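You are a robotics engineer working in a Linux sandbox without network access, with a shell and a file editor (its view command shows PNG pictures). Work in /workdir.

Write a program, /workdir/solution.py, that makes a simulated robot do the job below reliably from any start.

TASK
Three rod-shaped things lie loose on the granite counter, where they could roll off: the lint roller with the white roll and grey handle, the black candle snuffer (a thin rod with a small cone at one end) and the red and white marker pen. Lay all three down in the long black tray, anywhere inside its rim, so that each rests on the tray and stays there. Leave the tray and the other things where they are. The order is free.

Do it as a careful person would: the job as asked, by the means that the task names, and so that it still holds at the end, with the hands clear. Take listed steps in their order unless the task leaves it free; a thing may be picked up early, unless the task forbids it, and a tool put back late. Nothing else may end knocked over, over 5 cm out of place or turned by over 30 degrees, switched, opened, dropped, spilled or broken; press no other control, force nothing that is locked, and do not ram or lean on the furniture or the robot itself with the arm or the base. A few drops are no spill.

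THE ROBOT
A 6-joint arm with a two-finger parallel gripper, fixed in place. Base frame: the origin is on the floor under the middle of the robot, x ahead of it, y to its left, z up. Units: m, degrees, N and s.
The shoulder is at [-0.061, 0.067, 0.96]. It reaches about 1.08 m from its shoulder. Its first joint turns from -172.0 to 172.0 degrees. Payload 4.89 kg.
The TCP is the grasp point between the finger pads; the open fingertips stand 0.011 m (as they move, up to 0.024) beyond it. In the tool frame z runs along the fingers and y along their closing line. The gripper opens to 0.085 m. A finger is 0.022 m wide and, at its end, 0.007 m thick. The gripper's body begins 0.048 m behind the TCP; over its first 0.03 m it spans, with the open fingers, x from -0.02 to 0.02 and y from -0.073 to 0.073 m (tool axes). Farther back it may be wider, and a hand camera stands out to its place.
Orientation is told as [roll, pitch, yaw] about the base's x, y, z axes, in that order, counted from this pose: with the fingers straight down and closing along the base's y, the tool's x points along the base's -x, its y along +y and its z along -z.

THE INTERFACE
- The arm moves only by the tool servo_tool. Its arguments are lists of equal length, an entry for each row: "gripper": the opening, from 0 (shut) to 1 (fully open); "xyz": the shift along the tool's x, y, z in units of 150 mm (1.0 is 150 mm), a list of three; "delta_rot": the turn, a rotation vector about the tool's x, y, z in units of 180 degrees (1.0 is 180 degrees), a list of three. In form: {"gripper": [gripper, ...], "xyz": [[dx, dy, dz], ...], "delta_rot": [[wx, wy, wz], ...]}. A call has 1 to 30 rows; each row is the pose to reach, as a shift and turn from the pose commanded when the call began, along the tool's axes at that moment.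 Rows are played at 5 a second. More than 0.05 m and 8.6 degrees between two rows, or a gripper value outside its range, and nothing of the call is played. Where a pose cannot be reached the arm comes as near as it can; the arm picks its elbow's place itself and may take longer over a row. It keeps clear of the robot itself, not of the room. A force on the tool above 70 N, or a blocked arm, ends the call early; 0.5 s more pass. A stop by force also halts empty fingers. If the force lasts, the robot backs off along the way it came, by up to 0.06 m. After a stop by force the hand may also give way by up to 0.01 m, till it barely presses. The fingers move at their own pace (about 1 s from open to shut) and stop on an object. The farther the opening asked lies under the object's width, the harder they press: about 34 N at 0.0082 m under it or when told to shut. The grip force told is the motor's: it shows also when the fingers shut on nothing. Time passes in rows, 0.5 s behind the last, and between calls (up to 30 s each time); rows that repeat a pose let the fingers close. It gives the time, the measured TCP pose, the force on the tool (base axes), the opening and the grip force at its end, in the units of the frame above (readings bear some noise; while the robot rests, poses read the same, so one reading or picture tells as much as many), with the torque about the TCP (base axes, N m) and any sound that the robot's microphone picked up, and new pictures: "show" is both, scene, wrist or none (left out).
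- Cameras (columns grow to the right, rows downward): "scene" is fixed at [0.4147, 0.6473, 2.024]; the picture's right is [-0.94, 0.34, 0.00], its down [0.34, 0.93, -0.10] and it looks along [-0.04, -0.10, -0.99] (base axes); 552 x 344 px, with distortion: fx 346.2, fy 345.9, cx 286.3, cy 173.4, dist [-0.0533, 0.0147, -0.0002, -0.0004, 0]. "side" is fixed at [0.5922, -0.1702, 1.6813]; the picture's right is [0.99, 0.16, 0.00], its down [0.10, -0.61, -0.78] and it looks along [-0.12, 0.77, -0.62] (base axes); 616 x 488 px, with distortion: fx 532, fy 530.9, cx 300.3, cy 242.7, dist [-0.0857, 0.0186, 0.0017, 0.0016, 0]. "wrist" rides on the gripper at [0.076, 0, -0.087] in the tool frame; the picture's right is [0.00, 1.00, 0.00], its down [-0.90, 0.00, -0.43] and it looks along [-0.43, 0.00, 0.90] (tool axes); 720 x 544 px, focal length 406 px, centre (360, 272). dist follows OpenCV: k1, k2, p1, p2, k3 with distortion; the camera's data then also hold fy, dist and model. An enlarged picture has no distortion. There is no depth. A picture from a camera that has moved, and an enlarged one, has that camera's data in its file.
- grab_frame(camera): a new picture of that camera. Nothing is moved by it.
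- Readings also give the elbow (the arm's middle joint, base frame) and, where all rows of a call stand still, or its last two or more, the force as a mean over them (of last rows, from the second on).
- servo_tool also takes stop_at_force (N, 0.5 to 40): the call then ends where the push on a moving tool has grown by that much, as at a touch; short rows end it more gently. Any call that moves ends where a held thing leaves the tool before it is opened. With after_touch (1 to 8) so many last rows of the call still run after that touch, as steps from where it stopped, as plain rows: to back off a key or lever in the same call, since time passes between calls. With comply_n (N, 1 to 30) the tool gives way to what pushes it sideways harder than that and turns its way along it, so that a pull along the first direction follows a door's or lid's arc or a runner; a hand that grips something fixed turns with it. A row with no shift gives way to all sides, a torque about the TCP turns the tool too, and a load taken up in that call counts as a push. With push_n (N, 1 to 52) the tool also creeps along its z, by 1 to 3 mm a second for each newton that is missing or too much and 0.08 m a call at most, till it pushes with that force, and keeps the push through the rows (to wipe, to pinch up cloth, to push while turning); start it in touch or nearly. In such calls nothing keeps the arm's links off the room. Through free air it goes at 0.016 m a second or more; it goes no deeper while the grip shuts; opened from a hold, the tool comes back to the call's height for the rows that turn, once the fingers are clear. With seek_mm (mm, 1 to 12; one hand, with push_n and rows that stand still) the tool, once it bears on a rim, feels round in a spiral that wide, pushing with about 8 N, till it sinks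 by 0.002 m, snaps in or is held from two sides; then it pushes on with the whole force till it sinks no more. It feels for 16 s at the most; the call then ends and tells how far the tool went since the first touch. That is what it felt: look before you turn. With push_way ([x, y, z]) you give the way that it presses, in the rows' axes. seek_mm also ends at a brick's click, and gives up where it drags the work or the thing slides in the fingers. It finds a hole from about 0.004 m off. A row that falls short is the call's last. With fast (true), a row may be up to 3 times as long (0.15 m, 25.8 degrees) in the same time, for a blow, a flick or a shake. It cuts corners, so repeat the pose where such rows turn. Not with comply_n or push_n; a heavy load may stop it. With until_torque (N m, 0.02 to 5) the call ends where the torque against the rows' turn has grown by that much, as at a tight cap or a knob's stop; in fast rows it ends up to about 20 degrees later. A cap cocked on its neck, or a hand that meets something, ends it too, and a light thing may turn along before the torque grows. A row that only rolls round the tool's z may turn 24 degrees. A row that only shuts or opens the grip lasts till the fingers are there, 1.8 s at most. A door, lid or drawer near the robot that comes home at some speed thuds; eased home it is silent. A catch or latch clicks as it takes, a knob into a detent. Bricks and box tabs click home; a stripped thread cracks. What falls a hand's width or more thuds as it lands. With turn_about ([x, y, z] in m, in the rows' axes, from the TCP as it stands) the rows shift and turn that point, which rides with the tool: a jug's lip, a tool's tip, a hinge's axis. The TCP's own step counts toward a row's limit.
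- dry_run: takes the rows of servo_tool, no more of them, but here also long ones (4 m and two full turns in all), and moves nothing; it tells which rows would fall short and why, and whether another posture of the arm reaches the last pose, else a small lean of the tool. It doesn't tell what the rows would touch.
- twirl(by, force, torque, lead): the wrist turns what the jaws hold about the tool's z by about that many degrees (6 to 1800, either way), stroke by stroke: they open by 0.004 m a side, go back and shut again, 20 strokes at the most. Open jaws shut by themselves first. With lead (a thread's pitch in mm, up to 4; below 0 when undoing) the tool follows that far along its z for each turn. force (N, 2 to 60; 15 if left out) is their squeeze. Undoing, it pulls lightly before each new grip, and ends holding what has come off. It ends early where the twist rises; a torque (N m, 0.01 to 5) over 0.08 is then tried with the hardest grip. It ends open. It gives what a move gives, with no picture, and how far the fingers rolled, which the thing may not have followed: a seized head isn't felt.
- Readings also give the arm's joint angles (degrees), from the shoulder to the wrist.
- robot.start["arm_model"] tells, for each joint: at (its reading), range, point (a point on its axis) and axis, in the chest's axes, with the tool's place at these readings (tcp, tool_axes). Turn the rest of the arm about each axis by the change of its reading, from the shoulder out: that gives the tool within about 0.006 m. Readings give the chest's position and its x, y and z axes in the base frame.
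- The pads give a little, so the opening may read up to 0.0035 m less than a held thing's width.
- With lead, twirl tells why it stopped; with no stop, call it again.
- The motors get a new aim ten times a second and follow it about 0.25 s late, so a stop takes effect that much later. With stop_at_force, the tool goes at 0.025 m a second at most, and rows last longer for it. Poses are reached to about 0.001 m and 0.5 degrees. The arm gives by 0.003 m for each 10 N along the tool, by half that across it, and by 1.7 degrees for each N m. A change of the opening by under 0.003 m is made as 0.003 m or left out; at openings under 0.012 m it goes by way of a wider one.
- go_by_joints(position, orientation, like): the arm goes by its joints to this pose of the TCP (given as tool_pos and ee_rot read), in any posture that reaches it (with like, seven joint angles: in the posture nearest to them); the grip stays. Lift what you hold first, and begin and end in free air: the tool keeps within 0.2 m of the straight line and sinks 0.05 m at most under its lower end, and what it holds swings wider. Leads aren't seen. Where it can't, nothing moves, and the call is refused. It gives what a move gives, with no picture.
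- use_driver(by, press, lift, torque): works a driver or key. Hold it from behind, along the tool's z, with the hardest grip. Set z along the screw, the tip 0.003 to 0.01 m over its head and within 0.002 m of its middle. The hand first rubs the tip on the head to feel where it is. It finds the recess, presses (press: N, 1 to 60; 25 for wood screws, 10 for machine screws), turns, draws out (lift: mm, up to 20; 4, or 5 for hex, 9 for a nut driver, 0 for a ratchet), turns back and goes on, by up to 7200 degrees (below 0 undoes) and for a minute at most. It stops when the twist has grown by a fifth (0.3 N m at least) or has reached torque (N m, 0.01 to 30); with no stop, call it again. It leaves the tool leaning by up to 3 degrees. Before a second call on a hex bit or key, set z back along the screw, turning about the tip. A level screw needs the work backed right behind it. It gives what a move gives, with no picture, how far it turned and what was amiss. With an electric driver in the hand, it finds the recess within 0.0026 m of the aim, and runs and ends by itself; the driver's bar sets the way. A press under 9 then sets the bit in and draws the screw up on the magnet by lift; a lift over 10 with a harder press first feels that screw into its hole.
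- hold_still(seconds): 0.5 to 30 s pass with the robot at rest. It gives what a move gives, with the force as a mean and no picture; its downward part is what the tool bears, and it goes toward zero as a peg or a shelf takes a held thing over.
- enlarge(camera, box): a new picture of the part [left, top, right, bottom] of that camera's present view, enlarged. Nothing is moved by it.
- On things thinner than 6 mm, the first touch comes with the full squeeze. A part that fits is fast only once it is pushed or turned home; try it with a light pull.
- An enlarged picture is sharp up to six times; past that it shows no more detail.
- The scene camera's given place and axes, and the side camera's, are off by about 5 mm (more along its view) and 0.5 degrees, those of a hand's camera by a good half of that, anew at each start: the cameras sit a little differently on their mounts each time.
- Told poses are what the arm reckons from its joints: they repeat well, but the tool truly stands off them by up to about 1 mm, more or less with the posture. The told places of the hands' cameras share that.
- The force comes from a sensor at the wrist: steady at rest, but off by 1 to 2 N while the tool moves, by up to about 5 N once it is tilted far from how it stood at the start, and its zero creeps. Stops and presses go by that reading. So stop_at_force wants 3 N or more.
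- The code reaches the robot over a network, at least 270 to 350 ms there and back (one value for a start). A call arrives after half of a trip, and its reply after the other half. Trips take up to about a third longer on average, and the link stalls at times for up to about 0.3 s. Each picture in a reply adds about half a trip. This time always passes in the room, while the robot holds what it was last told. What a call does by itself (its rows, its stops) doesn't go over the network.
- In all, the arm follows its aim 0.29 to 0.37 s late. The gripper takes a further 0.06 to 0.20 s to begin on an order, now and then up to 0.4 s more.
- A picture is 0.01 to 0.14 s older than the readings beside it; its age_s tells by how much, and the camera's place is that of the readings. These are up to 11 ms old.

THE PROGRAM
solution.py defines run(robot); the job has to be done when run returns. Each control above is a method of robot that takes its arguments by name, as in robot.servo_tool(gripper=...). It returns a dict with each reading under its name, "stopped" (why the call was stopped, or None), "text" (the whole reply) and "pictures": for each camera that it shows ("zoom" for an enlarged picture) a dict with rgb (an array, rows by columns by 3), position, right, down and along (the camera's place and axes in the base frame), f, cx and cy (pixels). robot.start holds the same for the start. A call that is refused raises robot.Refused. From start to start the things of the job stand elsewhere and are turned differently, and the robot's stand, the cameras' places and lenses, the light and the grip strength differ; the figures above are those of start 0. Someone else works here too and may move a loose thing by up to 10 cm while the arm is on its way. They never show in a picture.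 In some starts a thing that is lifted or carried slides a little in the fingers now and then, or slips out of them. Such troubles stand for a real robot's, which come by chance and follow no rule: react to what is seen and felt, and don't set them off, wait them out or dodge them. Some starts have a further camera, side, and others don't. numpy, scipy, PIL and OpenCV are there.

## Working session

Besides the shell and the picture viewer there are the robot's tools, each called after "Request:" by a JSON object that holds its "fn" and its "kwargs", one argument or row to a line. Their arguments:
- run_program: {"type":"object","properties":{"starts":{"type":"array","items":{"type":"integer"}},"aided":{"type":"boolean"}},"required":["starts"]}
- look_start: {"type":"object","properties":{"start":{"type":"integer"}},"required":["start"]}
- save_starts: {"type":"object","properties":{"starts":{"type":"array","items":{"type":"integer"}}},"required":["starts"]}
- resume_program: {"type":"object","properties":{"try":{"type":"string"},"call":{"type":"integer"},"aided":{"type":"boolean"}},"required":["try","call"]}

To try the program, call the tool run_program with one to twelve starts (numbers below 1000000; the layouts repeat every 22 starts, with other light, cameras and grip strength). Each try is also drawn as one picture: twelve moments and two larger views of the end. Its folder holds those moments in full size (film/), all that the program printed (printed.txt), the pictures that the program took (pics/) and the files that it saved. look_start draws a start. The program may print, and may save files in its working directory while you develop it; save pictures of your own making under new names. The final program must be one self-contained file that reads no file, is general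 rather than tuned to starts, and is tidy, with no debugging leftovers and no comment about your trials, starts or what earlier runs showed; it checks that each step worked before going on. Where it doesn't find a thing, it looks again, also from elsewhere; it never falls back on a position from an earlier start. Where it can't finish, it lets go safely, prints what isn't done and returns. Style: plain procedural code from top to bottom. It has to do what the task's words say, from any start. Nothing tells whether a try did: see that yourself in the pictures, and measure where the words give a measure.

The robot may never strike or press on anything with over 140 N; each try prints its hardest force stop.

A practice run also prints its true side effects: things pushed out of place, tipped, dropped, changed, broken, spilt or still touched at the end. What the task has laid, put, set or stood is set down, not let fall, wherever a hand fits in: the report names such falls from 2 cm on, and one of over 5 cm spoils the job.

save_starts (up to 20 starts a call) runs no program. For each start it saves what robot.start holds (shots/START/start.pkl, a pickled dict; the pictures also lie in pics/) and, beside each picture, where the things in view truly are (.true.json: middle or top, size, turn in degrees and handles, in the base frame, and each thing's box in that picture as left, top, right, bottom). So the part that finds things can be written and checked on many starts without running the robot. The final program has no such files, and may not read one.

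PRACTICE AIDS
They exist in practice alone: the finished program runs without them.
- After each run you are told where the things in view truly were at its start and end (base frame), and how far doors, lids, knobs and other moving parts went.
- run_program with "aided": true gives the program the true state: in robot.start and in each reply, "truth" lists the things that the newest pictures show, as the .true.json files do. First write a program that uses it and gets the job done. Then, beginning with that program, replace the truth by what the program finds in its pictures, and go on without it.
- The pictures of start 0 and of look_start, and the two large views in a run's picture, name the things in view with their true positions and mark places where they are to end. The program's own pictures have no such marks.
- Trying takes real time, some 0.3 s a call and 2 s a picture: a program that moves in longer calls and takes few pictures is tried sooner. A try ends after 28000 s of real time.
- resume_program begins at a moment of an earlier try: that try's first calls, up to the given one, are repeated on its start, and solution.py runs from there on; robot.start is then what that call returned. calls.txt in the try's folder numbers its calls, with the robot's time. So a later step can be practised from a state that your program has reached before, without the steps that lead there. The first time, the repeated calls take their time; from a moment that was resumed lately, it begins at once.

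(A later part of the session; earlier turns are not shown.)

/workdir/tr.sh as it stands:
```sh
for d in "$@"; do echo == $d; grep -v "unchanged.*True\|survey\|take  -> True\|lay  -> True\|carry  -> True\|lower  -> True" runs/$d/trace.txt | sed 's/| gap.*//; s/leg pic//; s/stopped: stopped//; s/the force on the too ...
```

```bash
cd /workdir && ./tr.sh 013_start1 013_start16 013_start18
```

```text
== 013_start1
 [20.9] next_plan  -> marker pen c=6.7 grip [-0.036   0.      0.1222  0.      0.0182] gap 0.036 pose [0.4724 0.5491 0.9611 0.0627 
      SWUNG by 0.35
         9 mark n 108 dx 2 dz 4 turn -21 best 0.56 gain 0.30 SLID
      SAG 0.012481790669003234
         10 mark n 108 dx 2 dz 4 turn -21 best 0.58 gain 0.31 SLID
         11 mark n 108 dx 2 dz 4 turn -21 best 0.73 gain 0.48 SLID
         12 mark n 108 dx 2 dz 4 turn -21 best 0.65 gain 0.39 SLID
         13 mark n 108 dx 2 dz 4 turn -21 best 0.66 gain 0.41 SLID
         14 mark n 108 dx 2 dz 4 turn -21 best 0.50 gain 0.22 SLID
         15 mark n 108 dx 2 dz 4 turn -21 best 0.51 gain 0.22 SLID
         16 mark n 108 dx 2 dz 4 turn -21 best 0.42 gain 0.16 SLID
         17 mark n 108 dx 2 dz 4 turn -21 best 0.36 gain 0.13 SLID
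         18 mark n 108 dx 4 dz -2 turn -18 best 0.41 gain 0.16 SLID
         19 mark n 108 dx 4 dz -2 turn -18 best 0.46 gain 0.23 SLID
         20 mark n 108 dx -2 dz 10 turn -27 best 0.38 gain 0.16 SLID
         21 mark n 108 dx 4 dz -2 turn -18 best 0.47 gain 0.22 SLID
         22 mark n 108 dx 4 dz -2 turn -15 best 0.43 gain 0.19 SLID
         23 mark n 108 dx 4 dz -2 turn -15 best 0.52 gain 0.24 SLID
         24 mark n 108 dx 2 dz 2 turn -18 best 0.48 gain 0.21 SLID
         25 mark n 108 dx 4 dz -2 turn -18 best 0.49 gain 0.23 SLID
         26 mark n 108 dx 2 dz 2 turn -18 best 0.40 gain 0.17 SLID
         27 mark n 108 dx 2 dz 2 turn -18 best 0.52 gain 0.29 SLID
         28 mark n 108 dx 2 dz 2 turn -18 best 0.45 gain 0.23 SLID
       in row 12: force  [0.0, 0.1, 0.5] short by [ 0.0001  0.     -0.0035]
       in row 5: force a [0.3, 0.0, 1.4] short by [ 0.0001  0.     -0.0234]
  [109.2] set_down  -> True 
 [115.7] next_plan  -> candle snuffer c=4.9 grip [ 0.015   3.1416  0.     -0.1745  0.0059] gap 0.022 pose [ 0.3831  0.6637  0.9711
0 0 -3 0 0 0 6 0 0 0 -3 0 0 0 
       in row 11: force  [0.2, -0.3, 1.0] short by [-0.0004 -0.0003 -0.0123]
  [178.8] set_down  -> True 
 [185.4] next_plan  -> lint roller c=2.7 grip [ 0.06    0.     -0.2443  0.      0.0033] gap 0.071 pose [ 0.4951  0.7527  0.9627  2
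0 0 0 0 0 0 0 0 0 0 
       in row 13: force  [0.4, -0.4, 0.9] short by [-0.0003  0.     -0.0124]
  [237.6] set_down  -> True 
 [243.8] next_plan  -> None 
 [265.8] next_plan  -> None 
== 013_start16
 [21.4] next_plan  -> marker pen c=7.8 grip [-0.036   0.      0.      0.      0.0163] gap 0.036 pose [0.5578 0.6219 0.9593 0.7819 
0 0 0 -3 0 0 0 -6 0 0 0 0 0 0 
       in row 7: force a [-0.7, -0.6, 0.1] short by [ 0.0006 -0.     -0.0186]
  [98.1] set_down  -> True 
 [104.0] next_plan  -> candle snuffer c=4.8 grip [0.015  0.     0.1222 0.     0.0059] gap 0.022 pose [ 0.4879  0.7299  0.9712 -0.5
      SWUNG by -0.35
         29 cand n 89 dx 4 dz 0 turn 24 best 0.57 gain 0.30 SLID
      SAG 0.030003591618141034
         30 cand n 89 dx 2 dz 8 turn 27 best 0.53 gain 0.25 SLID
      SAG 0.0412638775511347
         31 cand n 89 dx 2 dz 6 turn 21 best 0.59 gain 0.30 SLID
         32 cand n 89 dx 4 dz 4 turn 24 best 0.55 gain 0.23 SLID
         33 cand n 89 dx 2 dz 2 turn 24 best 0.52 gain 0.15 SLID
         34 cand n 89 dx 0 dz 8 turn 24 best 0.61 gain 0.21 SLID
         35 cand n 89 dx 2 dz 8 turn 21 best 0.57 gain 0.21 SLID
         36 cand n 89 dx 4 dz 2 turn 24 best 0.58 gain 0.31 SLID
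         37 cand n 89 dx 4 dz 2 turn 24 best 0.59 gain 0.28 SLID
         38 cand n 89 dx 2 dz 2 turn 21 best 0.58 gain 0.28 SLID
         39 cand n 89 dx 4 dz 0 turn 24 best 0.65 gain 0.33 SLID
         40 cand n 89 dx 2 dz 4 turn 21 best 0.58 gain 0.25 SLID
         41 cand n 89 dx 2 dz 2 turn 21 best 0.62 gain 0.28 SLID
         42 cand n 89 dx 4 dz 0 turn 24 best 0.56 gain 0.28 SLID
       in row 13: force  [0.5, -0.3, 1.3] short by [-0.     -0.0003 -0.0127]
  [172.2] set_down  -> True 
 [178.8] next_plan  -> lint roller c=4.4 grip [0.06   0.     0.3665 0.     0.0068] gap 0.071 pose [ 0.5833  0.7567  0.9658 -0.7826
  [187.9] unchanged lint roller -> False pic 45 cook 0.20/0.20 peng 0.36/0.38 tray 0.45/0.45 mark 0.42/0.42 cand 0.51/0.43 lint 0.
 [187.9] take  -> False 
 [209.8] next_plan  -> lint roller c=4.3 grip [ 0.06    3.1416 -0.3665  0.      0.0068] gap 0.071 pose [ 0.6327  0.7422  0.9658  2
0 0 0 -6 0 0 -33 0 0 3 -33 3 3 3 3 3 
       in row 10: force  [-0.8, 0.2, 0.7] short by [ 0.0002 -0.0004 -0.0148]
  [286.0] set_down  -> True 
 [292.2] next_plan  -> None 
 [313.8] next_plan  -> None 
== 013_start18
 [21.0] next_plan  -> marker pen c=6.9 grip [-0.036   0.      0.      0.1745  0.0181] gap 0.036 pose [0.4707 0.5712 0.9609 0.7884 
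0 0 0 0 0 3 0 0 0 0 0 0 6 3 6 
       in row 13: force  [-0.1, 1.1, 1.1] short by [ 0.0005  0.0007 -0.0128]
  [92.8] set_down  -> True 
 [99.5] next_plan  -> candle snuffer c=6.1 grip [ 0.015   3.1416  0.     -0.1745  0.0059] gap 0.022 pose [ 0.3209  0.7243  0.9711 
       in row 5: the held thing left the tool; the commande [-0.1, 0.6, 0.4] short by [ 0.     -0.0002 -0.0003]
  [122.2] carry  -> False 
 [129.2] lay  -> False 
 [149.9] next_plan  -> candle snuffer c=5.8 grip [ 0.015   3.1416  0.     -0.1745  0.0059] gap 0.022 pose [ 0.3184  0.7253  0.9711
  [170.0] unchanged candle snuffer -> False pic 36 cook 0.20/0.24 peng 0.20/0.20 tray 0.20/0.20 mark 0.20/0.20 cand 0.21/0.54 
 [177.2] take  -> False 
 [198.0] next_plan  -> candle snuffer c=7.2 grip [ 0.035   3.1416 -0.3665 -0.1745  0.0059] gap 0.022 pose [ 0.2879  0.7463  0.9751
0 3 3 0 3 3 0 3 3 3 3 3 3 0 3 3 
       in row 14: force  [0.5, 0.9, 1.9] short by [-0.0003 -0.0003 -0.0119]
  [271.6] set_down  -> True 
 [277.9] next_plan  -> lint roller c=2.5 grip [ 0.06    0.      0.2443 -0.1745  0.005 ] gap 0.071 pose [ 0.4959  0.6969  0.9642  0
      SWUNG by -0.35
         68 lint n 85 dx 2 dz 4 turn 21 best 0.35 gain 0.20 SLID
      SAG 0.015464796339922704
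         69 lint n 85 dx 4 dz 2 turn 21 best 0.28 gain 0.14 SLID
         70 lint n 85 dx 2 dz 4 turn 21 best 0.29 gain 0.13 SLID
21 
         72 lint n 85 dx 2 dz 4 turn 21 best 0.33 gain 0.19 SLID
         73 lint n 85 dx 2 dz 4 turn 21 best 0.23 gain 0.12 SLID
         74 lint n 85 dx 4 dz 6 turn 24 best 0.27 gain 0.14 SLID
         75 lint n 85 dx 4 dz 6 turn 24 best 0.29 gain 0.14 SLID
         76 lint n 85 dx 4 dz 6 turn 24 best 0.29 gain 0.15 SLID
         77 lint n 85 dx 4 dz 0 turn 21 best 0.27 gain 0.13 SLID
         78 lint n 85 dx 2 dz 2 turn 18 best 0.30 gain 0.16 SLID
       in row 10: force  [0.6, -0.1, 1.1] short by [-0.0001 -0.0002 -0.0096]
       in row 5: force a [0.4, -0.1, 1.0] short by [ 0.0003  0.0002 -0.0294]
   [335.4] lower  -> False 
       in row 12: force  [0.6, 0.8, 1.7] short by [-0.0004 -0.0005 -0.0134]
  [343.5] set_down  -> True 
 [349.6] next_plan  -> None 
 [370.9] next_plan  -> None 
```

```bash
cd /workdir && ls && cat build.sh && wc -l src/* && cat src/a_head.py src/b_geom.py
```

```text
build.sh
data.py
dev.py
m1.py
m2.py
m3.py
mont.py
pics
q1.py
q10.py
q11.py
q2.py
q3.py
q4.py
q5.py
q6.py
q7.py
q8.py
q9.py
rl.py
runs
shots
solution.py
src
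src_v1
src_v2
src_v3
src_v4
start0
summ.py
t_plan.py
t_see.py
tr.sh
v
w1.py
w10.py
w11.py
w12.py
w13.py
w14.py
w15.py
w16.py
w17.py
w18.py
w19.py
w2.py
w20.py
w21.py
w22.py
w23.py
w24.py
w25.py
w26.py
w27.py
w28.py
w29.py
w3.py
w30.py
w31.py
w32.py
w33.py
w34.py
w35.py
w36.py
w37.py
w38.py
w39.py
w4.py
w40.py
w41.py
w42.py
w43.py
w44.py
w5.py
w6.py
w7.py
w8.py
w9.py
#!/bin/bash
cd /workdir
( for f in a_head b_geom c_see d_plan e_move f_job "$@"; do cat src/$f.py; [ $f != a_head ] && echo; done ) > solution.py
python -c "import ast;ast.parse(open('solution.py').read())" && wc -l solution.py
  116 src/a_head.py
  227 src/b_geom.py
  286 src/c_see.py
  209 src/d_plan.py
   73 src/e_move.py
  197 src/f_job.py
   98 src/x_aided.py
  105 src/x_log.py
   33 src/y_truth.py
   40 src/z_drop.py
    1 src/z_off.py
   27 src/z_swing.py
 1412 total
"""Lay the lint roller, the candle snuffer and the marker pen in the long black tray.

Lengths are in metres and angles in radians, in the base frame.
The place of a thing is (x, y, z, yaw, tilt, roll about its length).
The pose of the hand is (x, y, z, yaw, roll, pitch): the fingers start straight down and are
turned about the vertical, then about the line across the jaws, then about their closing line.
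A grip is (spot along the thing, yaw of the hand against the thing, roll, pitch, set-back of the
TCP behind the thing's axis).
"""
import itertools

import cv2
import numpy as np
from scipy.optimize import least_squares
from scipy.spatial.transform import Rotation

DEG = np.pi / 180
UP = np.array([0.0, 0.0, 1.0])

# ---------------------------------------------------------------- sizes

FINGERS_DOWN = np.diag([-1.0, 1.0, -1.0])
FULL_GAP = 0.085
SHOULDER = np.array([0.06, 0.0, 0.96])
UPPER_ARM, FOREARM, WRIST_LINK, WRIST_SIDE, ARM_SIDE, HAND_LENGTH = 0.425, 0.392, 0.1, 0.127, 0.134, 0.242

COUNTER_Z = 0.934
TRAY_FLOOR = 0.004
TRAY_RIM = 0.022
TRAY_OUTER = np.array([0.2, 0.06])
TRAY_INNER = np.array([0.193, 0.053])

# The counter's frame lies on its front edge, in the middle of the bay under the shelf; y runs to the back.
SLAB, BAY, POST, SIDE_WALL = 0.028, 0.271, 0.043, 0.584
SHELF_FRONT, SHELF_TOP, BACK_WALL = 0.204, 0.378, 0.509
# The room that the furniture takes up, as boxes (x0, x1, y0, y1, z0, z1) in that frame.
FURNITURE = [(-1.0, 1.0, 0.0, 0.6, -0.9, -0.015),
             (-1.0, 1.0, SHELF_FRONT, 0.6, 0.335, 1.2),
             (-1.0, -BAY, SHELF_FRONT, 0.6, 0.0, 1.2),
             (BAY, BAY + 0.06, SHELF_FRONT, 0.6, 0.0, 1.2),
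             (BAY, 1.0, SHELF_FRONT, 0.6, 0.3, 1.2),
             (SIDE_WALL - 0.07, 1.0, SHELF_FRONT, 0.6, 0.0, 1.2),
             (-1.0, 1.0, BACK_WALL, 0.6, 0.0, 1.2),
             (SIDE_WALL, 1.0, -0.27, 0.6, -0.9, 1.2),
             (-1.0, -0.455, 0.02, 0.6, 0.0, 1.2)]

# The round parts of each thing: the colour, then the outline as points (along, height, radius).
PARTS = {
    "marker pen": [("red", (-0.0675, 0.0, 0.0086), (-0.06, 0.0, 0.0086)),
                   ("pale", (-0.06, 0.0, 0.0089), (0.018, 0.0, 0.0089)),
                   ("red", (0.018, 0.0, 0.0091), (0.066, 0.0, 0.0096))],
    "lint roller": [("pale", (-0.107, 0.0, 0.011), (-0.075, 0.0, 0.0163), (-0.019, 0.0, 0.0112), (0.008, 0.0, 0.0144)),
                    ("pale", (0.008, 0.0, 0.0264), (0.1083, 0.0, 0.0264))],
    "candle snuffer": [("dark", (-0.111, 0.001, 0.0055), (-0.059, 0.0, 0.0057)),
                       ("dark", (-0.059, 0.0, 0.002), (0.064, 0.0, 0.002), (0.092, -0.0055, 0.002)),
                       ("dark", (0.092, -0.01, 0.0045), (0.0895, -0.0215, 0.013), (0.084, -0.0464, 0.0164))],
    "cookie tin": [("red", (0.0, 0.001, 0.037), (0.0, 0.012, 0.037)),
                   ("green", (0.0, 0.012, 0.037), (0.0, 0.183, 0.038)),
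                   ("red", (0.0, 0.183, 0.038), (0.0, 0.231, 0.04))],
    "penguin": [("glaze", (0.0, 0.014, 0.026), (0.0, 0.042, 0.033), (0.0, 0.079, 0.021)),
                ("red", (0.0, 0.081, 0.022), (0.0, 0.085, 0.022)),
                ("glaze", (0.0, 0.094, 0.02), (0.0, 0.105, 0.02))],
}
RODS = ["marker pen", "candle snuffer", "lint roller"]
ROUND = ["marker pen", "lint roller"]
# The room that a standing thing takes up, as cylinders (radius, bottom, top).
STANDING = {"cookie tin": [(0.039, 0.0, 0.19), (0.042, 0.19, 0.231)],
            "penguin": [(0.038, 0.0, 0.07), (0.03, 0.07, 0.121)]}
# The ways in which a rod rests on level ground: (height of its origin, tilt, roll).
RESTS = {"marker pen": [(0.009, 0.0, 0.0)],
         "lint roller": [(0.0255, 0.0, 0.0)],
         "candle snuffer": [(0.028, -12.6 * DEG, 0.0), (0.005, 0.0, 110 * DEG), (0.005, 0.0, -110 * DEG)]}

# Middle and spread of (log green, log red/green, log green/blue), counted from the granite's.
GRANITE = np.array([3.95, 0.44, 0.58])
COLOURS = {"granite": ((0.1, 0.0, 0.0), (0.33, 0.1, 0.15)),
           "wood": ((0.85, 0.09, 0.24), (0.33, 0.1, 0.2)),
           "pale": ((1.1, -0.33, -0.47), (0.45, 0.13, 0.16)),
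           "glaze": ((0.05, -0.3, -0.42), (0.35, 0.12, 0.15)),
           "black": ((-0.6, -0.1, -0.22), (0.35, 0.17, 0.22)),
           "red": ((0.0, 0.65, -0.38), (0.55, 0.25, 0.25)),
           "green": ((0.0, -0.55, 0.0), (0.45, 0.15, 0.2))}
CHANNELS = [*COLOURS, "dark", "edge"]
EDGE = CHANNELS.index("edge")
UNSEEN = 0.2
# The likeness from which a thing counts as found.
FOUND = {"counter": 0.33, "tray": 0.4, "cookie tin": 0.22, "penguin": 0.25,
         "marker pen": 0.36, "lint roller": 0.36, "candle snuffer": 0.42}
SURE = 0.55
# The steps of a fit: (how blurred the pictures are, how many places are kept).
STAGES = [(0.008, 40), (0.004, 20), (0.002, 6), (0.001, 2)]

# The spots along each rod where it may be held, the best first.
SPOTS = {"marker pen": [0.0, -0.018, 0.018, -0.036, 0.036],
         "lint roller": [0.03, 0.05, 0.07, -0.02, -0.045],
         "candle snuffer": [0.015, 0.035, -0.01, -0.035, -0.075]}

TIP_CLEARANCE = 0.0015
LEAST_ROOM = 0.002
AMPLE_ROOM = 0.015
HOVER = 0.09
ROLLS = np.arange(-42, 43, 7) * DEG
PITCHES = np.arange(-40, 41, 10) * DEG
CARRY_HEIGHTS = (0.04, 0.05, 0.068, 0.095, 0.135)
LEG = 0.045
SLIDE = 0.015
NO_WAY = 50.0
ROUNDS = 15

# Poses of the hand to look from, in the counter's frame: (x, y, height, yaw, pitch), angles in degrees.
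LOOKOUTS = [(0.12, -0.03, 0.28, 0, -20), (-0.14, -0.03, 0.28, 0, -20), (0.02, -0.01, 0.27, -55, -10),
            (0.16, -0.01, 0.27, 55, -10), (0.35, -0.01, 0.26, 0, -10)]
FURTHER_LOOKOUTS = [(0.3, 0.02, 0.2, -35, 0), (0.1, 0.1, 0.2, 0, -25), (-0.1, 0.0, 0.28, 45, -20),
                    (-0.26, -0.06, 0.27, 10, -15)]
# The yaws and pitches from which to look at one thing more closely.
CLOSER_LOOKS = [(80, -10), (30, 10), (0, -30), (-30, 10), (-80, -10)]

# ---------------------------------------------------------------- geometry


def wrap(angle):
    return (angle + np.pi) % (2 * np.pi) - np.pi


def unit(vectors):
    return vectors / np.maximum(np.linalg.norm(vectors, axis=-1, keepdims=True), 1e-9)


def axes_of(places):
    return Rotation.from_euler("ZYX", places[..., 3:]).as_matrix()


def turned(places, vectors):
    """Vectors (m, 3) of a thing's own frame, in the base frame for the place or each of the places."""
    return np.asarray(vectors, float) @ axes_of(places).swapaxes(-1, -2)


def placed(places, points):
    return places[..., None, :3] + turned(places, points)


def local(place, points):
    return (points - place[:3]) @ axes_of(place)


def tool_axes(poses):
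    return Rotation.from_euler("ZXY", poses[..., 3:]).as_matrix() @ FINGERS_DOWN


def backed_off(poses, distance):
    moved = np.array(poses)
    moved[..., :3] -= distance * tool_axes(poses)[..., 2]
    return moved


def raised(poses, height):
    return poses + np.array([0, 0, height, 0, 0, 0])


def carried(place, pose, later):
    """Where the hand has a thing at a later pose, if at this pose it holds it at this place."""
    turn = tool_axes(later) @ tool_axes(pose).T
    angles = Rotation.from_matrix(turn @ axes_of(place)).as_euler("ZYX")
    return np.r_[later[:3] + turn @ (place[:3] - pose[:3]), angles]


def pieces_of(*parts):
    """The straight pieces of the parts, as (start, end, start radius, end radius) in the thing's frame."""
    return [(np.array([start[0], 0, start[1]]), np.array([end[0], 0, end[1]]), start[2], end[2])
            for _, *outline in parts for start, end in zip(outline, outline[1:])]


def balls_of(name):
    """Rows (x, y, z, radius) that fill the thing, in its own frame."""
    rows = []
    for start, end, first, last in pieces_of(*PARTS[name]):
        length = np.linalg.norm(end - start)
        inset = min(0.6 * min(first, last) / length, 0.5)
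        for share in np.linspace(inset, 1 - min(0.6 * last / length, 0.5), int(length / 0.016) + 2):
            rows.append([*(start + share * (end - start)), first + share * (last - first)])
    return np.array(rows)


def underside(name, place):
    """The height of the rod's lowest point."""
    balls = balls_of(name)
    return (placed(place, balls[:, :3])[:, 2] - balls[:, 3]).min()


def axis_at(name, spot):
    """The point on the rod's axis at this spot, the axis' direction and the radius there."""
    for start, end, first, last in pieces_of(*PARTS[name]):
        if spot <= end[0]:
            share = (spot - start[0]) / (end[0] - start[0])
            return start + share * (end - start), unit(end - start), first + share * (last - first)


def spread_over(frame, xs, ys, yaws, rest=(0, 0, 0)):
    """Places at all these coordinates and yaws of the frame, resting on it in this way."""
    x, y, yaw = np.reshape(np.meshgrid(xs, ys, yaws), (3, -1))
    return np.c_[placed(frame, np.c_[x, y, 0 * x + rest[0]]), frame[3] + yaw, np.tile(rest[1:], (len(x), 1))]


def nearest_rest(name, place):
    return min(RESTS[name], key=lambda rest: abs(wrap(rest[2] - place[5])))


def ground_under(world, places):
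    """The height of the counter or of the tray's floor under each of the places."""
    over_tray = "tray" in world and (abs(local(world["tray"], places[..., :3])[..., :2]) < TRAY_OUTER).all(-1)
    return COUNTER_Z + TRAY_FLOOR * over_tray


def lies_in_tray(world, name):
    """Whether the rod rests on the tray's floor, all of it inside the rim."""
    if name not in world or "tray" not in world:
        return False
    place, balls = world[name], balls_of(name)
    height, tilt, _ = nearest_rest(name, place)
    inside = abs(local(world["tray"], placed(place, balls[:, :3]))[:, :2]) + 0.5 * balls[:, 3:] < TRAY_INNER
    return inside.all() and place[2] - height < COUNTER_Z + TRAY_FLOOR + 0.005 and abs(place[4] - tilt) < 4 * DEG


# ---------------------------------------------------------------- room to move
# An obstacle is an upright prism: (x, y, yaw, half length, half width, rounding, bottom, top).


def box_prisms(place, boxes):
    rows = []
    for x0, x1, y0, y1, z0, z1 in boxes:
        x, y, z = placed(place, [[(x0 + x1) / 2, (y0 + y1) / 2, 0]])[0]
        rows.append([x, y, place[3], (x1 - x0) / 2, (y1 - y0) / 2, 0, z + z0, z + z1])
    return rows


def prisms_of(name, place):
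    if name == "counter":
        return box_prisms(place, FURNITURE)
    if name == "tray":
        (a, b), (c, d) = TRAY_OUTER, TRAY_INNER
        walls = [(-a, a, d, b), (-a, a, -b, -d), (c, a, -b, b), (-a, -c, -b, b)]
        corners = [(*sorted([i * (c - 0.005), i * a]), *sorted([j * (d - 0.005), j * b]))
                   for i in (-1, 1) for j in (-1, 1)]
        return box_prisms(place, [(*wall, 0, TRAY_RIM) for wall in walls + corners])
    if name in STANDING:
        return [[*place[:2], 0, 0, 0, radius, COUNTER_Z + bottom, COUNTER_Z + top]
                for radius, bottom, top in STANDING[name]]
    rows = []
    for start, end, first, last in pieces_of(*PARTS[name]):
        (x0, y0, z0), (x1, y1, z1) = placed(place, [start, end])
        radius, length = max(first, last), np.hypot(x1 - x0, y1 - y0)
        if length > abs(z1 - z0):
            shape = [length / 2, radius, 0, COUNTER_Z, max(z0, z1) + radius]
        else:
            shape = [0, 0, radius, COUNTER_Z, max(z0, z1) + first]
        rows.append([(x0 + x1) / 2, (y0 + y1) / 2, np.arctan2(y1 - y0, x1 - x0), *shape])
    return rows


def obstacles(world, without=()):
    return [row for name, place in world.items() if name not in without for row in prisms_of(name, place)]


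def room(balls, prisms):
    """The least distance between the balls (n, m, 4) and the prisms, for each of the n cases."""
    x, y, z, radius = np.moveaxis(balls.astype(np.float32), -1, 0).copy()
    least = np.full(x.shape, 1.0, np.float32)
    for px, py, yaw, length, width, rounding, bottom, top in np.array(prisms, np.float32):
        cos, sin = np.cos(yaw), np.sin(yaw)
        along = np.maximum(abs((x - px) * cos + (y - py) * sin) - length, 0)
        across = np.maximum(abs((y - py) * cos - (x - px) * sin) - width, 0)
        flat = np.maximum(np.sqrt(along ** 2 + across ** 2) - rounding, 0)
        high = np.maximum(np.maximum(bottom - z, z - top), 0)
        np.minimum(least, flat ** 2 + high ** 2, out=least)
    return (np.sqrt(least) - radius).min(-1)


def tip_depth(gap):
    """How far the fingertips stand beyond the TCP at this opening."""
    return 0.024 - 0.013 * ((gap - 0.009) / 0.076) ** 2


def tip_drop(poses, gap):
    """How far the lowest corner of the fingertips lies under the TCP."""
    x, y, z = tool_axes(poses)[..., 2, :].T
    return 0.011 * abs(x) + (gap / 2 + 0.007) * abs(y) - tip_depth(gap) * z


def finger_balls(gap):
    """Rows (x, y, z, radius) that cover the fingers, in the tool frame."""
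    finger = [(0.007, 0.0035, 0.004, 0.0045), (0.0055, 0.006, 0.015, 0.007),
              (0.004, 0.008, 0.03, 0.009), (0.004, 0.016, 0.05, 0.017)]
    return np.array([[i * x, j * (gap / 2 + out), tip_depth(gap) - back, radius]
                     for x, out, back, radius in finger for i in (-1, 1) for j in (-1, 1)])


def hand_balls(gap):
    """Rows (x, y, z, radius) that cover the knuckles, the palm, the camera and the wrist."""
    knuckle = 0.032 + 0.5 * gap / 2
    return np.array([[0, knuckle, -0.055, 0.024], [0, -knuckle, -0.055, 0.024],
                     [0, 0.046, -0.085, 0.026], [0, -0.046, -0.085, 0.026], [0, 0, -0.08, 0.04],
                     [0.081, 0, -0.097, 0.032], [0.05, 0, -0.105, 0.02], [-0.04, 0, -0.11, 0.024],
                     *[[0, 0, -back, 0.05] for back in (0.115, 0.15, 0.185, 0.22, 0.25, 0.27)]])


def on_hand(poses, balls):
    centres = poses[:, None, :3] + balls[:, :3] @ tool_axes(poses).transpose(0, 2, 1)
    return np.concatenate([centres, np.broadcast_to(balls[:, 3:], (len(poses), len(balls), 1))], -1)


def arm_at(poses):
    """Balls that cover the arm at these poses, and how well the joints stay inside their ranges."""
    axes = tool_axes(poses)
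    wrist = poses[:, :3] - HAND_LENGTH * axes[..., 2]
    x, y, _ = (wrist - SHOULDER).T
    bearing = np.arctan2(y, x) - np.arcsin(np.minimum(ARM_SIDE / np.hypot(x, y), 1))
    left = np.stack([-np.sin(bearing), np.cos(bearing), 0 * bearing], -1)
    link = unit(np.cross(axes[..., 2], left))
    bend = wrist - WRIST_LINK * link
    end = bend - WRIST_SIDE * left
    span = np.linalg.norm(end - SHOULDER, axis=-1, keepdims=True)
    out = (end - SHOULDER) / span
    along = np.minimum((span ** 2 + UPPER_ARM ** 2 - FOREARM ** 2) / (2 * span), UPPER_ARM)
    elbow = SHOULDER + along * out + np.sqrt(UPPER_ARM ** 2 - along ** 2) * np.cross(out, left)
    centres = [wrist - 0.05 * link, bend, bend - 0.025 * link, bend - 0.06 * left, end, end - 0.025 * left]
    centres += [end + share * (elbow - end) for share in (0.15, 0.3, 0.5, 0.75)]
    balls = np.concatenate([np.stack(centres, 1), np.full((len(poses), len(centres), 1), 0.055)], -1)
    twist = np.arctan2((link * axes[..., 1]).sum(-1), -(link * axes[..., 0]).sum(-1))
    twist = wrap(twist - bearing + poses[:, 3]) + bearing - poses[:, 3]
    slack = np.minimum(0.5 * (UPPER_ARM + FOREARM - 0.005 - span[:, 0]), 0.05 * (165 * DEG - abs(twist)))
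    return balls, slack


def robot_room(poses, gap, prisms, load=None):
    """The room that the robot has at each pose; load holds the balls of what it carries."""
    arm, slack = arm_at(poses)
    hand = np.vstack([finger_balls(gap), hand_balls(gap)] + ([] if load is None else [load]))
    return np.minimum(room(np.concatenate([on_hand(poses, hand), arm], 1), prisms), slack)


def tightness(distance):
    """A cost that is zero with ample room and grows as the room shrinks."""
    return 4 * np.maximum(1 - distance / AMPLE_ROOM, 0) ** 2
```

```bash
cd /workdir && cat src/c_see.py
```

```text
# ---------------------------------------------------------------- seeing
# A view is a camera's place and lens with maps of its picture at several scales. The channels of a map
# are: the likelihood of each colour, the darkness, the doubled direction of the edges, and what is unhidden.
# A probe is a spot on a thing where a colour or an edge shows: (point, axis, radius, angle round the axis,
# whether the edge runs round the axis rather than along it, channel, number of its feature).


def camera_of(picture, mount=np.zeros(6)):
    """The picture's camera, corrected by the shift and turn with which it sits on its mount."""
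    axes = np.array([picture["right"], picture["down"], picture["along"]]).T
    return {"position": picture["position"] + axes @ mount[:3],
            "axes": axes @ Rotation.from_rotvec(mount[3:]).as_matrix(),
            "f": picture["f"], "centre": np.array([picture["cx"], picture["cy"]])}


def project(camera, points):
    seen = (points - camera["position"]) @ camera["axes"]
    return seen[..., :2] / np.maximum(seen[..., 2:], 0.01) * camera["f"] + camera["centre"]


def onto_counter(camera, pixels):
    rays = np.c_[(pixels - camera["centre"]) / camera["f"], np.ones(len(pixels))] @ camera["axes"].T
    return camera["position"] + rays * (COUNTER_Z - camera["position"][2]) / rays[:, 2:]


def log_colours(picture):
    rgb = np.asarray(picture["rgb"], np.float32)
    if picture.get("dist") is not None:
        lens = [np.array([[picture["f"], 0, picture["cx"]], [0, fy, picture["cy"]], [0, 0, 1]])
                for fy in (picture["fy"], picture["f"])]
        rgb = cv2.undistort(rgb, lens[0], np.array(picture["dist"]), None, lens[1])
    return np.log(cv2.GaussianBlur(rgb, (0, 0), 0.9) + 10)


def shades(logs):
    return np.stack([logs[..., 1], logs[..., 0] - logs[..., 1], logs[..., 1] - logs[..., 2]], -1)


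def hand_mask(camera, pose, gap, load, shape):
    """One where the picture is clear of the fingers and of what they hold, else zero."""
    mask, axes = np.ones(shape, np.float32), tool_axes(pose)
    finger = [(-0.001, tip_depth(gap) + 0.002), (0.011, tip_depth(gap)), (-0.001, -0.07), (0.06, -0.06)]
    bodies = [[[x, side * (gap / 2 + out), z] for x in (-0.014, 0.014) for out, z in finger] for side in (-1, 1)]
    bodies += [ball[:3] + (ball[3] + 0.01) * np.vstack([np.eye(3), -np.eye(3)]) for ball in load]
    for corners in bodies:
        cv2.fillConvexPoly(mask, cv2.convexHull(project(camera, pose[:3] + corners @ axes.T).astype(np.int32)), 0)
    return mask


def view_of(picture, mount=np.zeros(6), load=()):
    camera, logs = camera_of(picture, mount), log_colours(picture)
    shade = shades(logs) - np.float32(GRANITE)
    shade[..., 1] = np.minimum(shade[..., 1], COLOURS["red"][0][1])
    odds = np.stack([np.exp(-0.5 * (((shade - np.float32(middle)) / np.float32(spread)) ** 2).sum(-1))
                     for middle, spread in COLOURS.values()], -1)
    dx, dy = (cv2.Sobel(logs, cv2.CV_32F, *order, scale=1 / 8) for order in ((1, 0), (0, 1)))
    thin = cv2.Canny((1000 * dx).astype(np.int16), (1000 * dy).astype(np.int16), 15, 15, L2gradient=True) > 0
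    xx, xy, yy = (dx * dx).mean(-1), (dx * dy).mean(-1), (dy * dy).mean(-1)
    edges = np.stack([yy - xx, -2 * xy], -1) * (thin / (xx + yy + 0.05 ** 2))[..., None]
    clear = np.ones(thin.shape, np.float32)
    if "pose" in picture:
        clear = hand_mask(camera, picture["pose"], picture["gap"], load, thin.shape)
    around = cv2.medianBlur((40 * logs[..., 0]).astype(np.uint8), 91) / np.float32(40)
    odds /= odds.sum(-1, keepdims=True) + 0.005
    dark = np.clip((around - logs[..., 0]) / 0.3, 0, 1) + odds[..., CHANNELS.index("black")] + odds[..., CHANNELS.index("glaze")]
    level = np.dstack([odds, np.minimum(dark, 1), edges, np.ones_like(clear)]) * clear[..., None]
    maps = []
    for scale in range(5):
        maps.append(cv2.GaussianBlur(level, (0, 0), 1.0))
        maps[-1][..., EDGE:EDGE + 2] *= 2.5 * 1.6 ** scale
        maps[-1][[0, -1]], maps[-1][:, [0, -1]] = 0, 0
        level = cv2.pyrDown(level)
    return dict(camera, maps=maps)


def line_probes(start, end, shows, spacing, radii=(0, 0), angle=0):
    """Probes along a line, or along a round piece at this angle from the side that faces the camera."""
    start, end = np.array(start, float), np.array(end, float)
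    count = int(np.linalg.norm(end - start) / spacing) + 1
    shares = (np.arange(count) + 0.5) / count
    return [[*(start + share * (end - start)), *unit(end - start), radius, angle, 0, CHANNELS.index(shows)]
            for share, radius in zip(shares, np.interp(shares, (0, 1), radii))]


def ring_probes(centre, axis, radius, spacing):
    """Probes round the end of a round piece, on the side that faces the camera."""
    count = int(2.4 * radius / spacing) + 1
    return [[*centre, *axis, radius, angle, 1, EDGE] for angle in 1.2 * ((2 * np.arange(count) + 1) / count - 1)]


def counter_features(spacing):
    """The counter's front, the foot of the side wall, the front of the shelf and the two posts under it."""
    lines = [((-0.45, y, z), (SIDE_WALL, y, z), shows, 4 * spacing)
             for shows, y, z in (("edge", 0, 0), ("edge", 0, -SLAB), ("wood", -0.03, -SLAB),
                                 ("granite", 0.015, 0), ("granite", 0.1, 0))]
    lines += [((SIDE_WALL + out, 0, 0), (SIDE_WALL + out, SHELF_FRONT, 0), shows, 2 * spacing)
              for shows, out in (("granite", -0.02), ("edge", 0), ("wood", 0.02))]
    lines += [((-BAY, SHELF_FRONT, SHELF_TOP), (BAY, SHELF_FRONT, SHELF_TOP), "edge", 3 * spacing)]
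    lines += [((side * x, SHELF_FRONT, 0.05), (side * x, SHELF_FRONT, 0.45), shows, 2 * spacing)
              for side in (-1, 1) for shows, x in (("edge", BAY), ("wood", BAY + POST / 2), ("edge", BAY + POST))]
    return [line_probes(*line) for line in lines]


def tray_features(spacing):
    def sides(shows, out):
        x, y, z = *(TRAY_OUTER + out), TRAY_RIM
        return ([line_probes((0.02 - x, side, z), (x - 0.02, side, z), shows, 2 * spacing) for side in (-y, y)]
                + [line_probes((end, 0.02 - y, z), (end, y - 0.02, z), shows, spacing) for end in (-x, x)])

    return sides("edge", -0.001) + [sum(sides("dark", -0.008), []), sum(sides("granite", 0.012), [])]


def round_features(name, spacing):
    features, rings = [], []
    for part in PARTS[name]:
        pieces = pieces_of(part)
        for shows, angle in (("edge", 85 * DEG), (part[0], 30 * DEG)):
            features.append([probe for start, end, *radii in pieces for side in (-1, 1)
                             for probe in line_probes(start, end, shows, spacing, radii, side * angle)])
        for piece, tip in ((pieces[0], 0), (pieces[-1], 1)):
            if piece[2 + tip] > 0.004:
                rings += ring_probes(piece[tip], unit(piece[1] - piece[0]), piece[2 + tip], spacing / 2)
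    return features + [rings]


def probes_of(name, spacing):
    """The thing's probes, each with the number of the feature that it belongs to."""
    features = (counter_features(spacing) if name == "counter" else tray_features(spacing) if name == "tray"
                else round_features(name, spacing))
    return np.array([[*probe, number] for number, feature in enumerate(features) for probe in feature], np.float32)


def cross(a, b):
    return np.array([a[1] * b[2] - a[2] * b[1], a[2] * b[0] - a[0] * b[2], a[0] * b[1] - a[1] * b[0]])


def matches(probes, places, views, blur):
    """For each place and probe: how well it matches, and how well it is seen, summed over the views."""
    radius, angle, ring, channel, _ = probes[:, 6:].T
    sin, cos, edge = np.sin(angle), np.cos(angle), channel == EDGE
    axes = axes_of(places).astype(np.float32)
    found, seen = np.zeros((2, len(places), len(probes)), np.float32)
    for view in views:
        turn = (np.float32(view["axes"].T) @ axes).swapaxes(0, 1)
        origin = np.float32((places[:, :3] - view["position"]) @ view["axes"])
        point, axis = turn @ probes[:, :3].T + origin.T[..., None], turn @ probes[:, 3:6].T
        side = cross(axis, point)
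        side /= np.sqrt((side * side).sum(0) + 1e-12)
        front = cross(axis, side)
        point += radius * sin * side + radius * cos * front
        u, v, _ = cross((1 - ring) * axis + ring * cos * side - ring * sin * front, point)
        pixel = np.linalg.norm(origin, axis=1).mean() / view["f"]
        scale = int(np.clip(round(np.log2(blur / pixel)), 0, len(view["maps"]) - 1))
        maps, centre = view["maps"][scale], np.float32(view["centre"] / 2 ** scale + 0.5)
        zoom = np.float32(view["f"] / 2 ** scale) / np.maximum(point[2], 0.001)
        column, row = (np.clip(point[i] * zoom + centre[i], 0, maps.shape[1 - i] - 1).astype(np.int32) for i in (0, 1))
        at, maps = (row * maps.shape[1] + column) * maps.shape[2], maps.ravel()
        value = maps[at + channel.astype(np.int32)]
        along = (value * (v * v - u * u) - maps[at + EDGE + 1] * 2 * u * v) / (u * u + v * v + 1e-12)
        found += np.where(edge, np.minimum(along, 1), value)
        seen += maps[at + EDGE + 2]
    return found, seen


def likeness(probes, places, views, blur):
    """How well all features match the views at each of the places: about 0 by chance and 1 at best."""
    members = np.float32(probes[:, 10:] == np.unique(probes[:, 10]))
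    found, seen = (values @ members / members.sum(0) for values in matches(probes, places, views, blur))
    return np.exp(np.log(np.maximum((found + 0.3 * UNSEEN) / (seen + 0.3), -0.03) + 0.08).mean(1)) - 0.08


def best_apart(places, scores, count, apart):
    """The best of the places, no two of them nearer to each other than this."""
    order, chosen = np.argsort(-scores)[:60 * count], []
    ends = placed(places[order], [[-0.08, 0, 0], [0.08, 0, 0.03]])
    free = np.ones(len(order), bool)
    while free.any() and len(chosen) < count:
        chosen.append(free.argmax())
        free &= np.linalg.norm(ends - ends[chosen[-1]], axis=-1).max(-1) > apart
    return places[order[chosen]]


def climb(name, places, views, stages, level=True):
    """Improve the places by ever smaller random steps; gives the best one and its likeness."""
    random = np.random.default_rng(0)
    turn = 0 if name in STANDING else 12 if name in RODS else 4
    freedom = np.array([1, 1, 0, turn, 0, 0] if level else [1, 1, 0.7, turn, 8, 0 if name in ROUND else 35])
    for blur, count in stages:
        probes = probes_of(name, 0.006 + 1.5 * blur)
        places = best_apart(places, likeness(probes, places, views, blur), count, 2 * blur)
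        for size in np.repeat([1.2, 0.7, 0.35], 1 if level else 3) * blur:
            steps = size * freedom * random.normal(size=(30, 6))
            steps[0] = 0
            tries = places[:, None] + steps
            scores = likeness(probes, tries.reshape(-1, 6), views, blur).reshape(len(places), -1)
            places = tries[np.arange(len(places)), scores.argmax(1)]
    return places[scores.max(1).argmax()], scores.max()


def search(name, places, views, blur):
    """The most promising of a great many places."""
    probes = probes_of(name, 0.03)
    scores = [likeness(probes, places[i:i + 500], views, blur) for i in range(0, len(places), 500)]
    return best_apart(places, np.concatenate(scores), 40, 0.02)


def likely_places(world, name, views, rest, blur):
    """The most promising places for the thing, resting in this way anywhere on the counter or in the tray."""
    xs, ys = np.arange(-0.42, 0.56, 0.006 + blur), np.arange(0, 0.43, 0.006 + blur)
    yaws = [0] if name in STANDING else np.arange(0, 180 if name == "tray" else 360, 7.5) * DEG
    places = spread_over(world["counter"], xs, ys, yaws, rest)
    if name in RODS:
        places[:, 2] += ground_under(world, places) - COUNTER_Z
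    return search(name, places, views, blur)


def locate(world, name, views):
    """The thing's place and its likeness there. A rod may also lie toppled, or lean on something."""
    rests = RESTS.get(name, [(0, 0, 0)])
    level, level_score = climb(name, likely_places(world, name, views, rests[0], 0.004), views, STAGES[1:])
    if name not in RODS:
        return level, level_score
    fits = [climb(name, level[None], views, STAGES, level=False)]
    for lift, rest in itertools.product((0.01, 0.022, 0), rests):
        if max(score for _, score in fits) < SURE:
            places = likely_places(world, name, views, np.add(rest, (lift, 0, 0)), 0.008)
            fits.append(climb(name, places, views, STAGES, level=False))
    place, score = max(fits, key=lambda fit: fit[1])
    return (place, score) if score > level_score + 0.05 else (level, level_score)


def outline_of(name, place, view):
    """Probes for those edges of the rod that this close view shows, each set right on its edge."""
    probes, shifts = probes_of(name, 0.003), np.linspace(-0.003, 0.003, 41)
    tries = np.repeat(probes[probes[:, 9] == EDGE, None], len(shifts), 1)
    tries[..., 6] += (1 - tries[..., 8]) * shifts / 2
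    tries[..., :3] += tries[..., 8:9] * shifts[:, None] * tries[..., 3:6]
    found, _ = matches(np.vstack(tries), place[None], [view], 0.0002)
    found = found.reshape(len(tries), -1) * np.exp(-(shifts / 0.006) ** 2)
    return tries[np.arange(len(tries)), found.argmax(1)][found.max(1) > 0.3]


def slid_place(name, place, pose, outline, view):
    """The held rod's new place if the view shows that it has slid or swung in the fingers, else None."""
    slides = np.array(list(itertools.product(np.linspace(-0.008, 0.008, 9), [0], np.linspace(-0.004, 0.012, 9),
                                             np.linspace(-45, 45, 31) * DEG)))
    axes, balls = tool_axes(pose), balls_of(name)[:, :3]
    pivot, turns = pose[:3] + 0.012 * axes[:, 2], Rotation.from_rotvec(slides[:, 3:] * axes[:, 1]).as_matrix()
    places = np.c_[pivot + turns @ (place[:3] - pivot) + slides[:, :3] @ axes.T,
                   Rotation.from_matrix(turns @ axes_of(place)).as_euler("ZYX")]
    scores = matches(outline, places, [view], 0.0002)[0].sum(1) / max(len(outline), 40)
    near = abs(placed(places, balls) - placed(place, balls))[..., 2].max(1) < SLIDE
    return places[scores.argmax()] if scores.max() > scores[near].max() + 0.08 else None


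def granite_pairs(pictures, counter):
    """For each two pictures, the pixels at which they show the same spots of the granite."""
    x, y = np.meshgrid(np.arange(-0.4, 0.55, 0.001), np.arange(0, 0.35, 0.001))
    grid = placed(counter, np.stack([x, y, 0 * x], -1))
    pixels = [np.float32(project(camera_of(picture), grid)) for picture in pictures]
    flats = [cv2.remap(log_colours(picture)[..., 0], at, None, cv2.INTER_CUBIC) for picture, at in zip(pictures, pixels)]
    flats = [flat - cv2.GaussianBlur(flat, (0, 0), 6) for flat in flats]
    for i, j in itertools.combinations(range(len(pictures)), 2):
        pairs = []
        for row, column in itertools.product(*(range(36, size - 36, 25) for size in x.shape)):
            patch = flats[i][row - 16:row + 17, column - 16:column + 17]
            if 0.03 < patch.std() < 0.3:
                match = cv2.matchTemplate(flats[j][row - 36:row + 37, column - 36:column + 37], patch, cv2.TM_CCOEFF_NORMED)
                _, best, _, (right, down) = cv2.minMaxLoc(match)
                if best > 0.85:
                    pairs.append([pixels[i][row, column], pixels[j][row + down - 20, column + right - 20]])
        if pairs:
            yield pictures[i], pictures[j], *np.swapaxes(pairs, 0, 1)


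def calibrate(pictures, counter):
    """How the hand's camera sits on its mount: so that all pictures agree on where the granite's spots are."""
    pairs = list(granite_pairs(pictures, counter))

    def misses(mount):
        apart = [onto_counter(camera_of(one, mount), here) - onto_counter(camera_of(other, mount), there)
                 for one, other, here, there in pairs]
        return np.concatenate([0.2 * mount] + [miss[:, :2].ravel() for miss in apart])

    return least_squares(misses, np.zeros(6), loss="cauchy", f_scale=0.0007, x_scale=0.003, gtol=None).x
```

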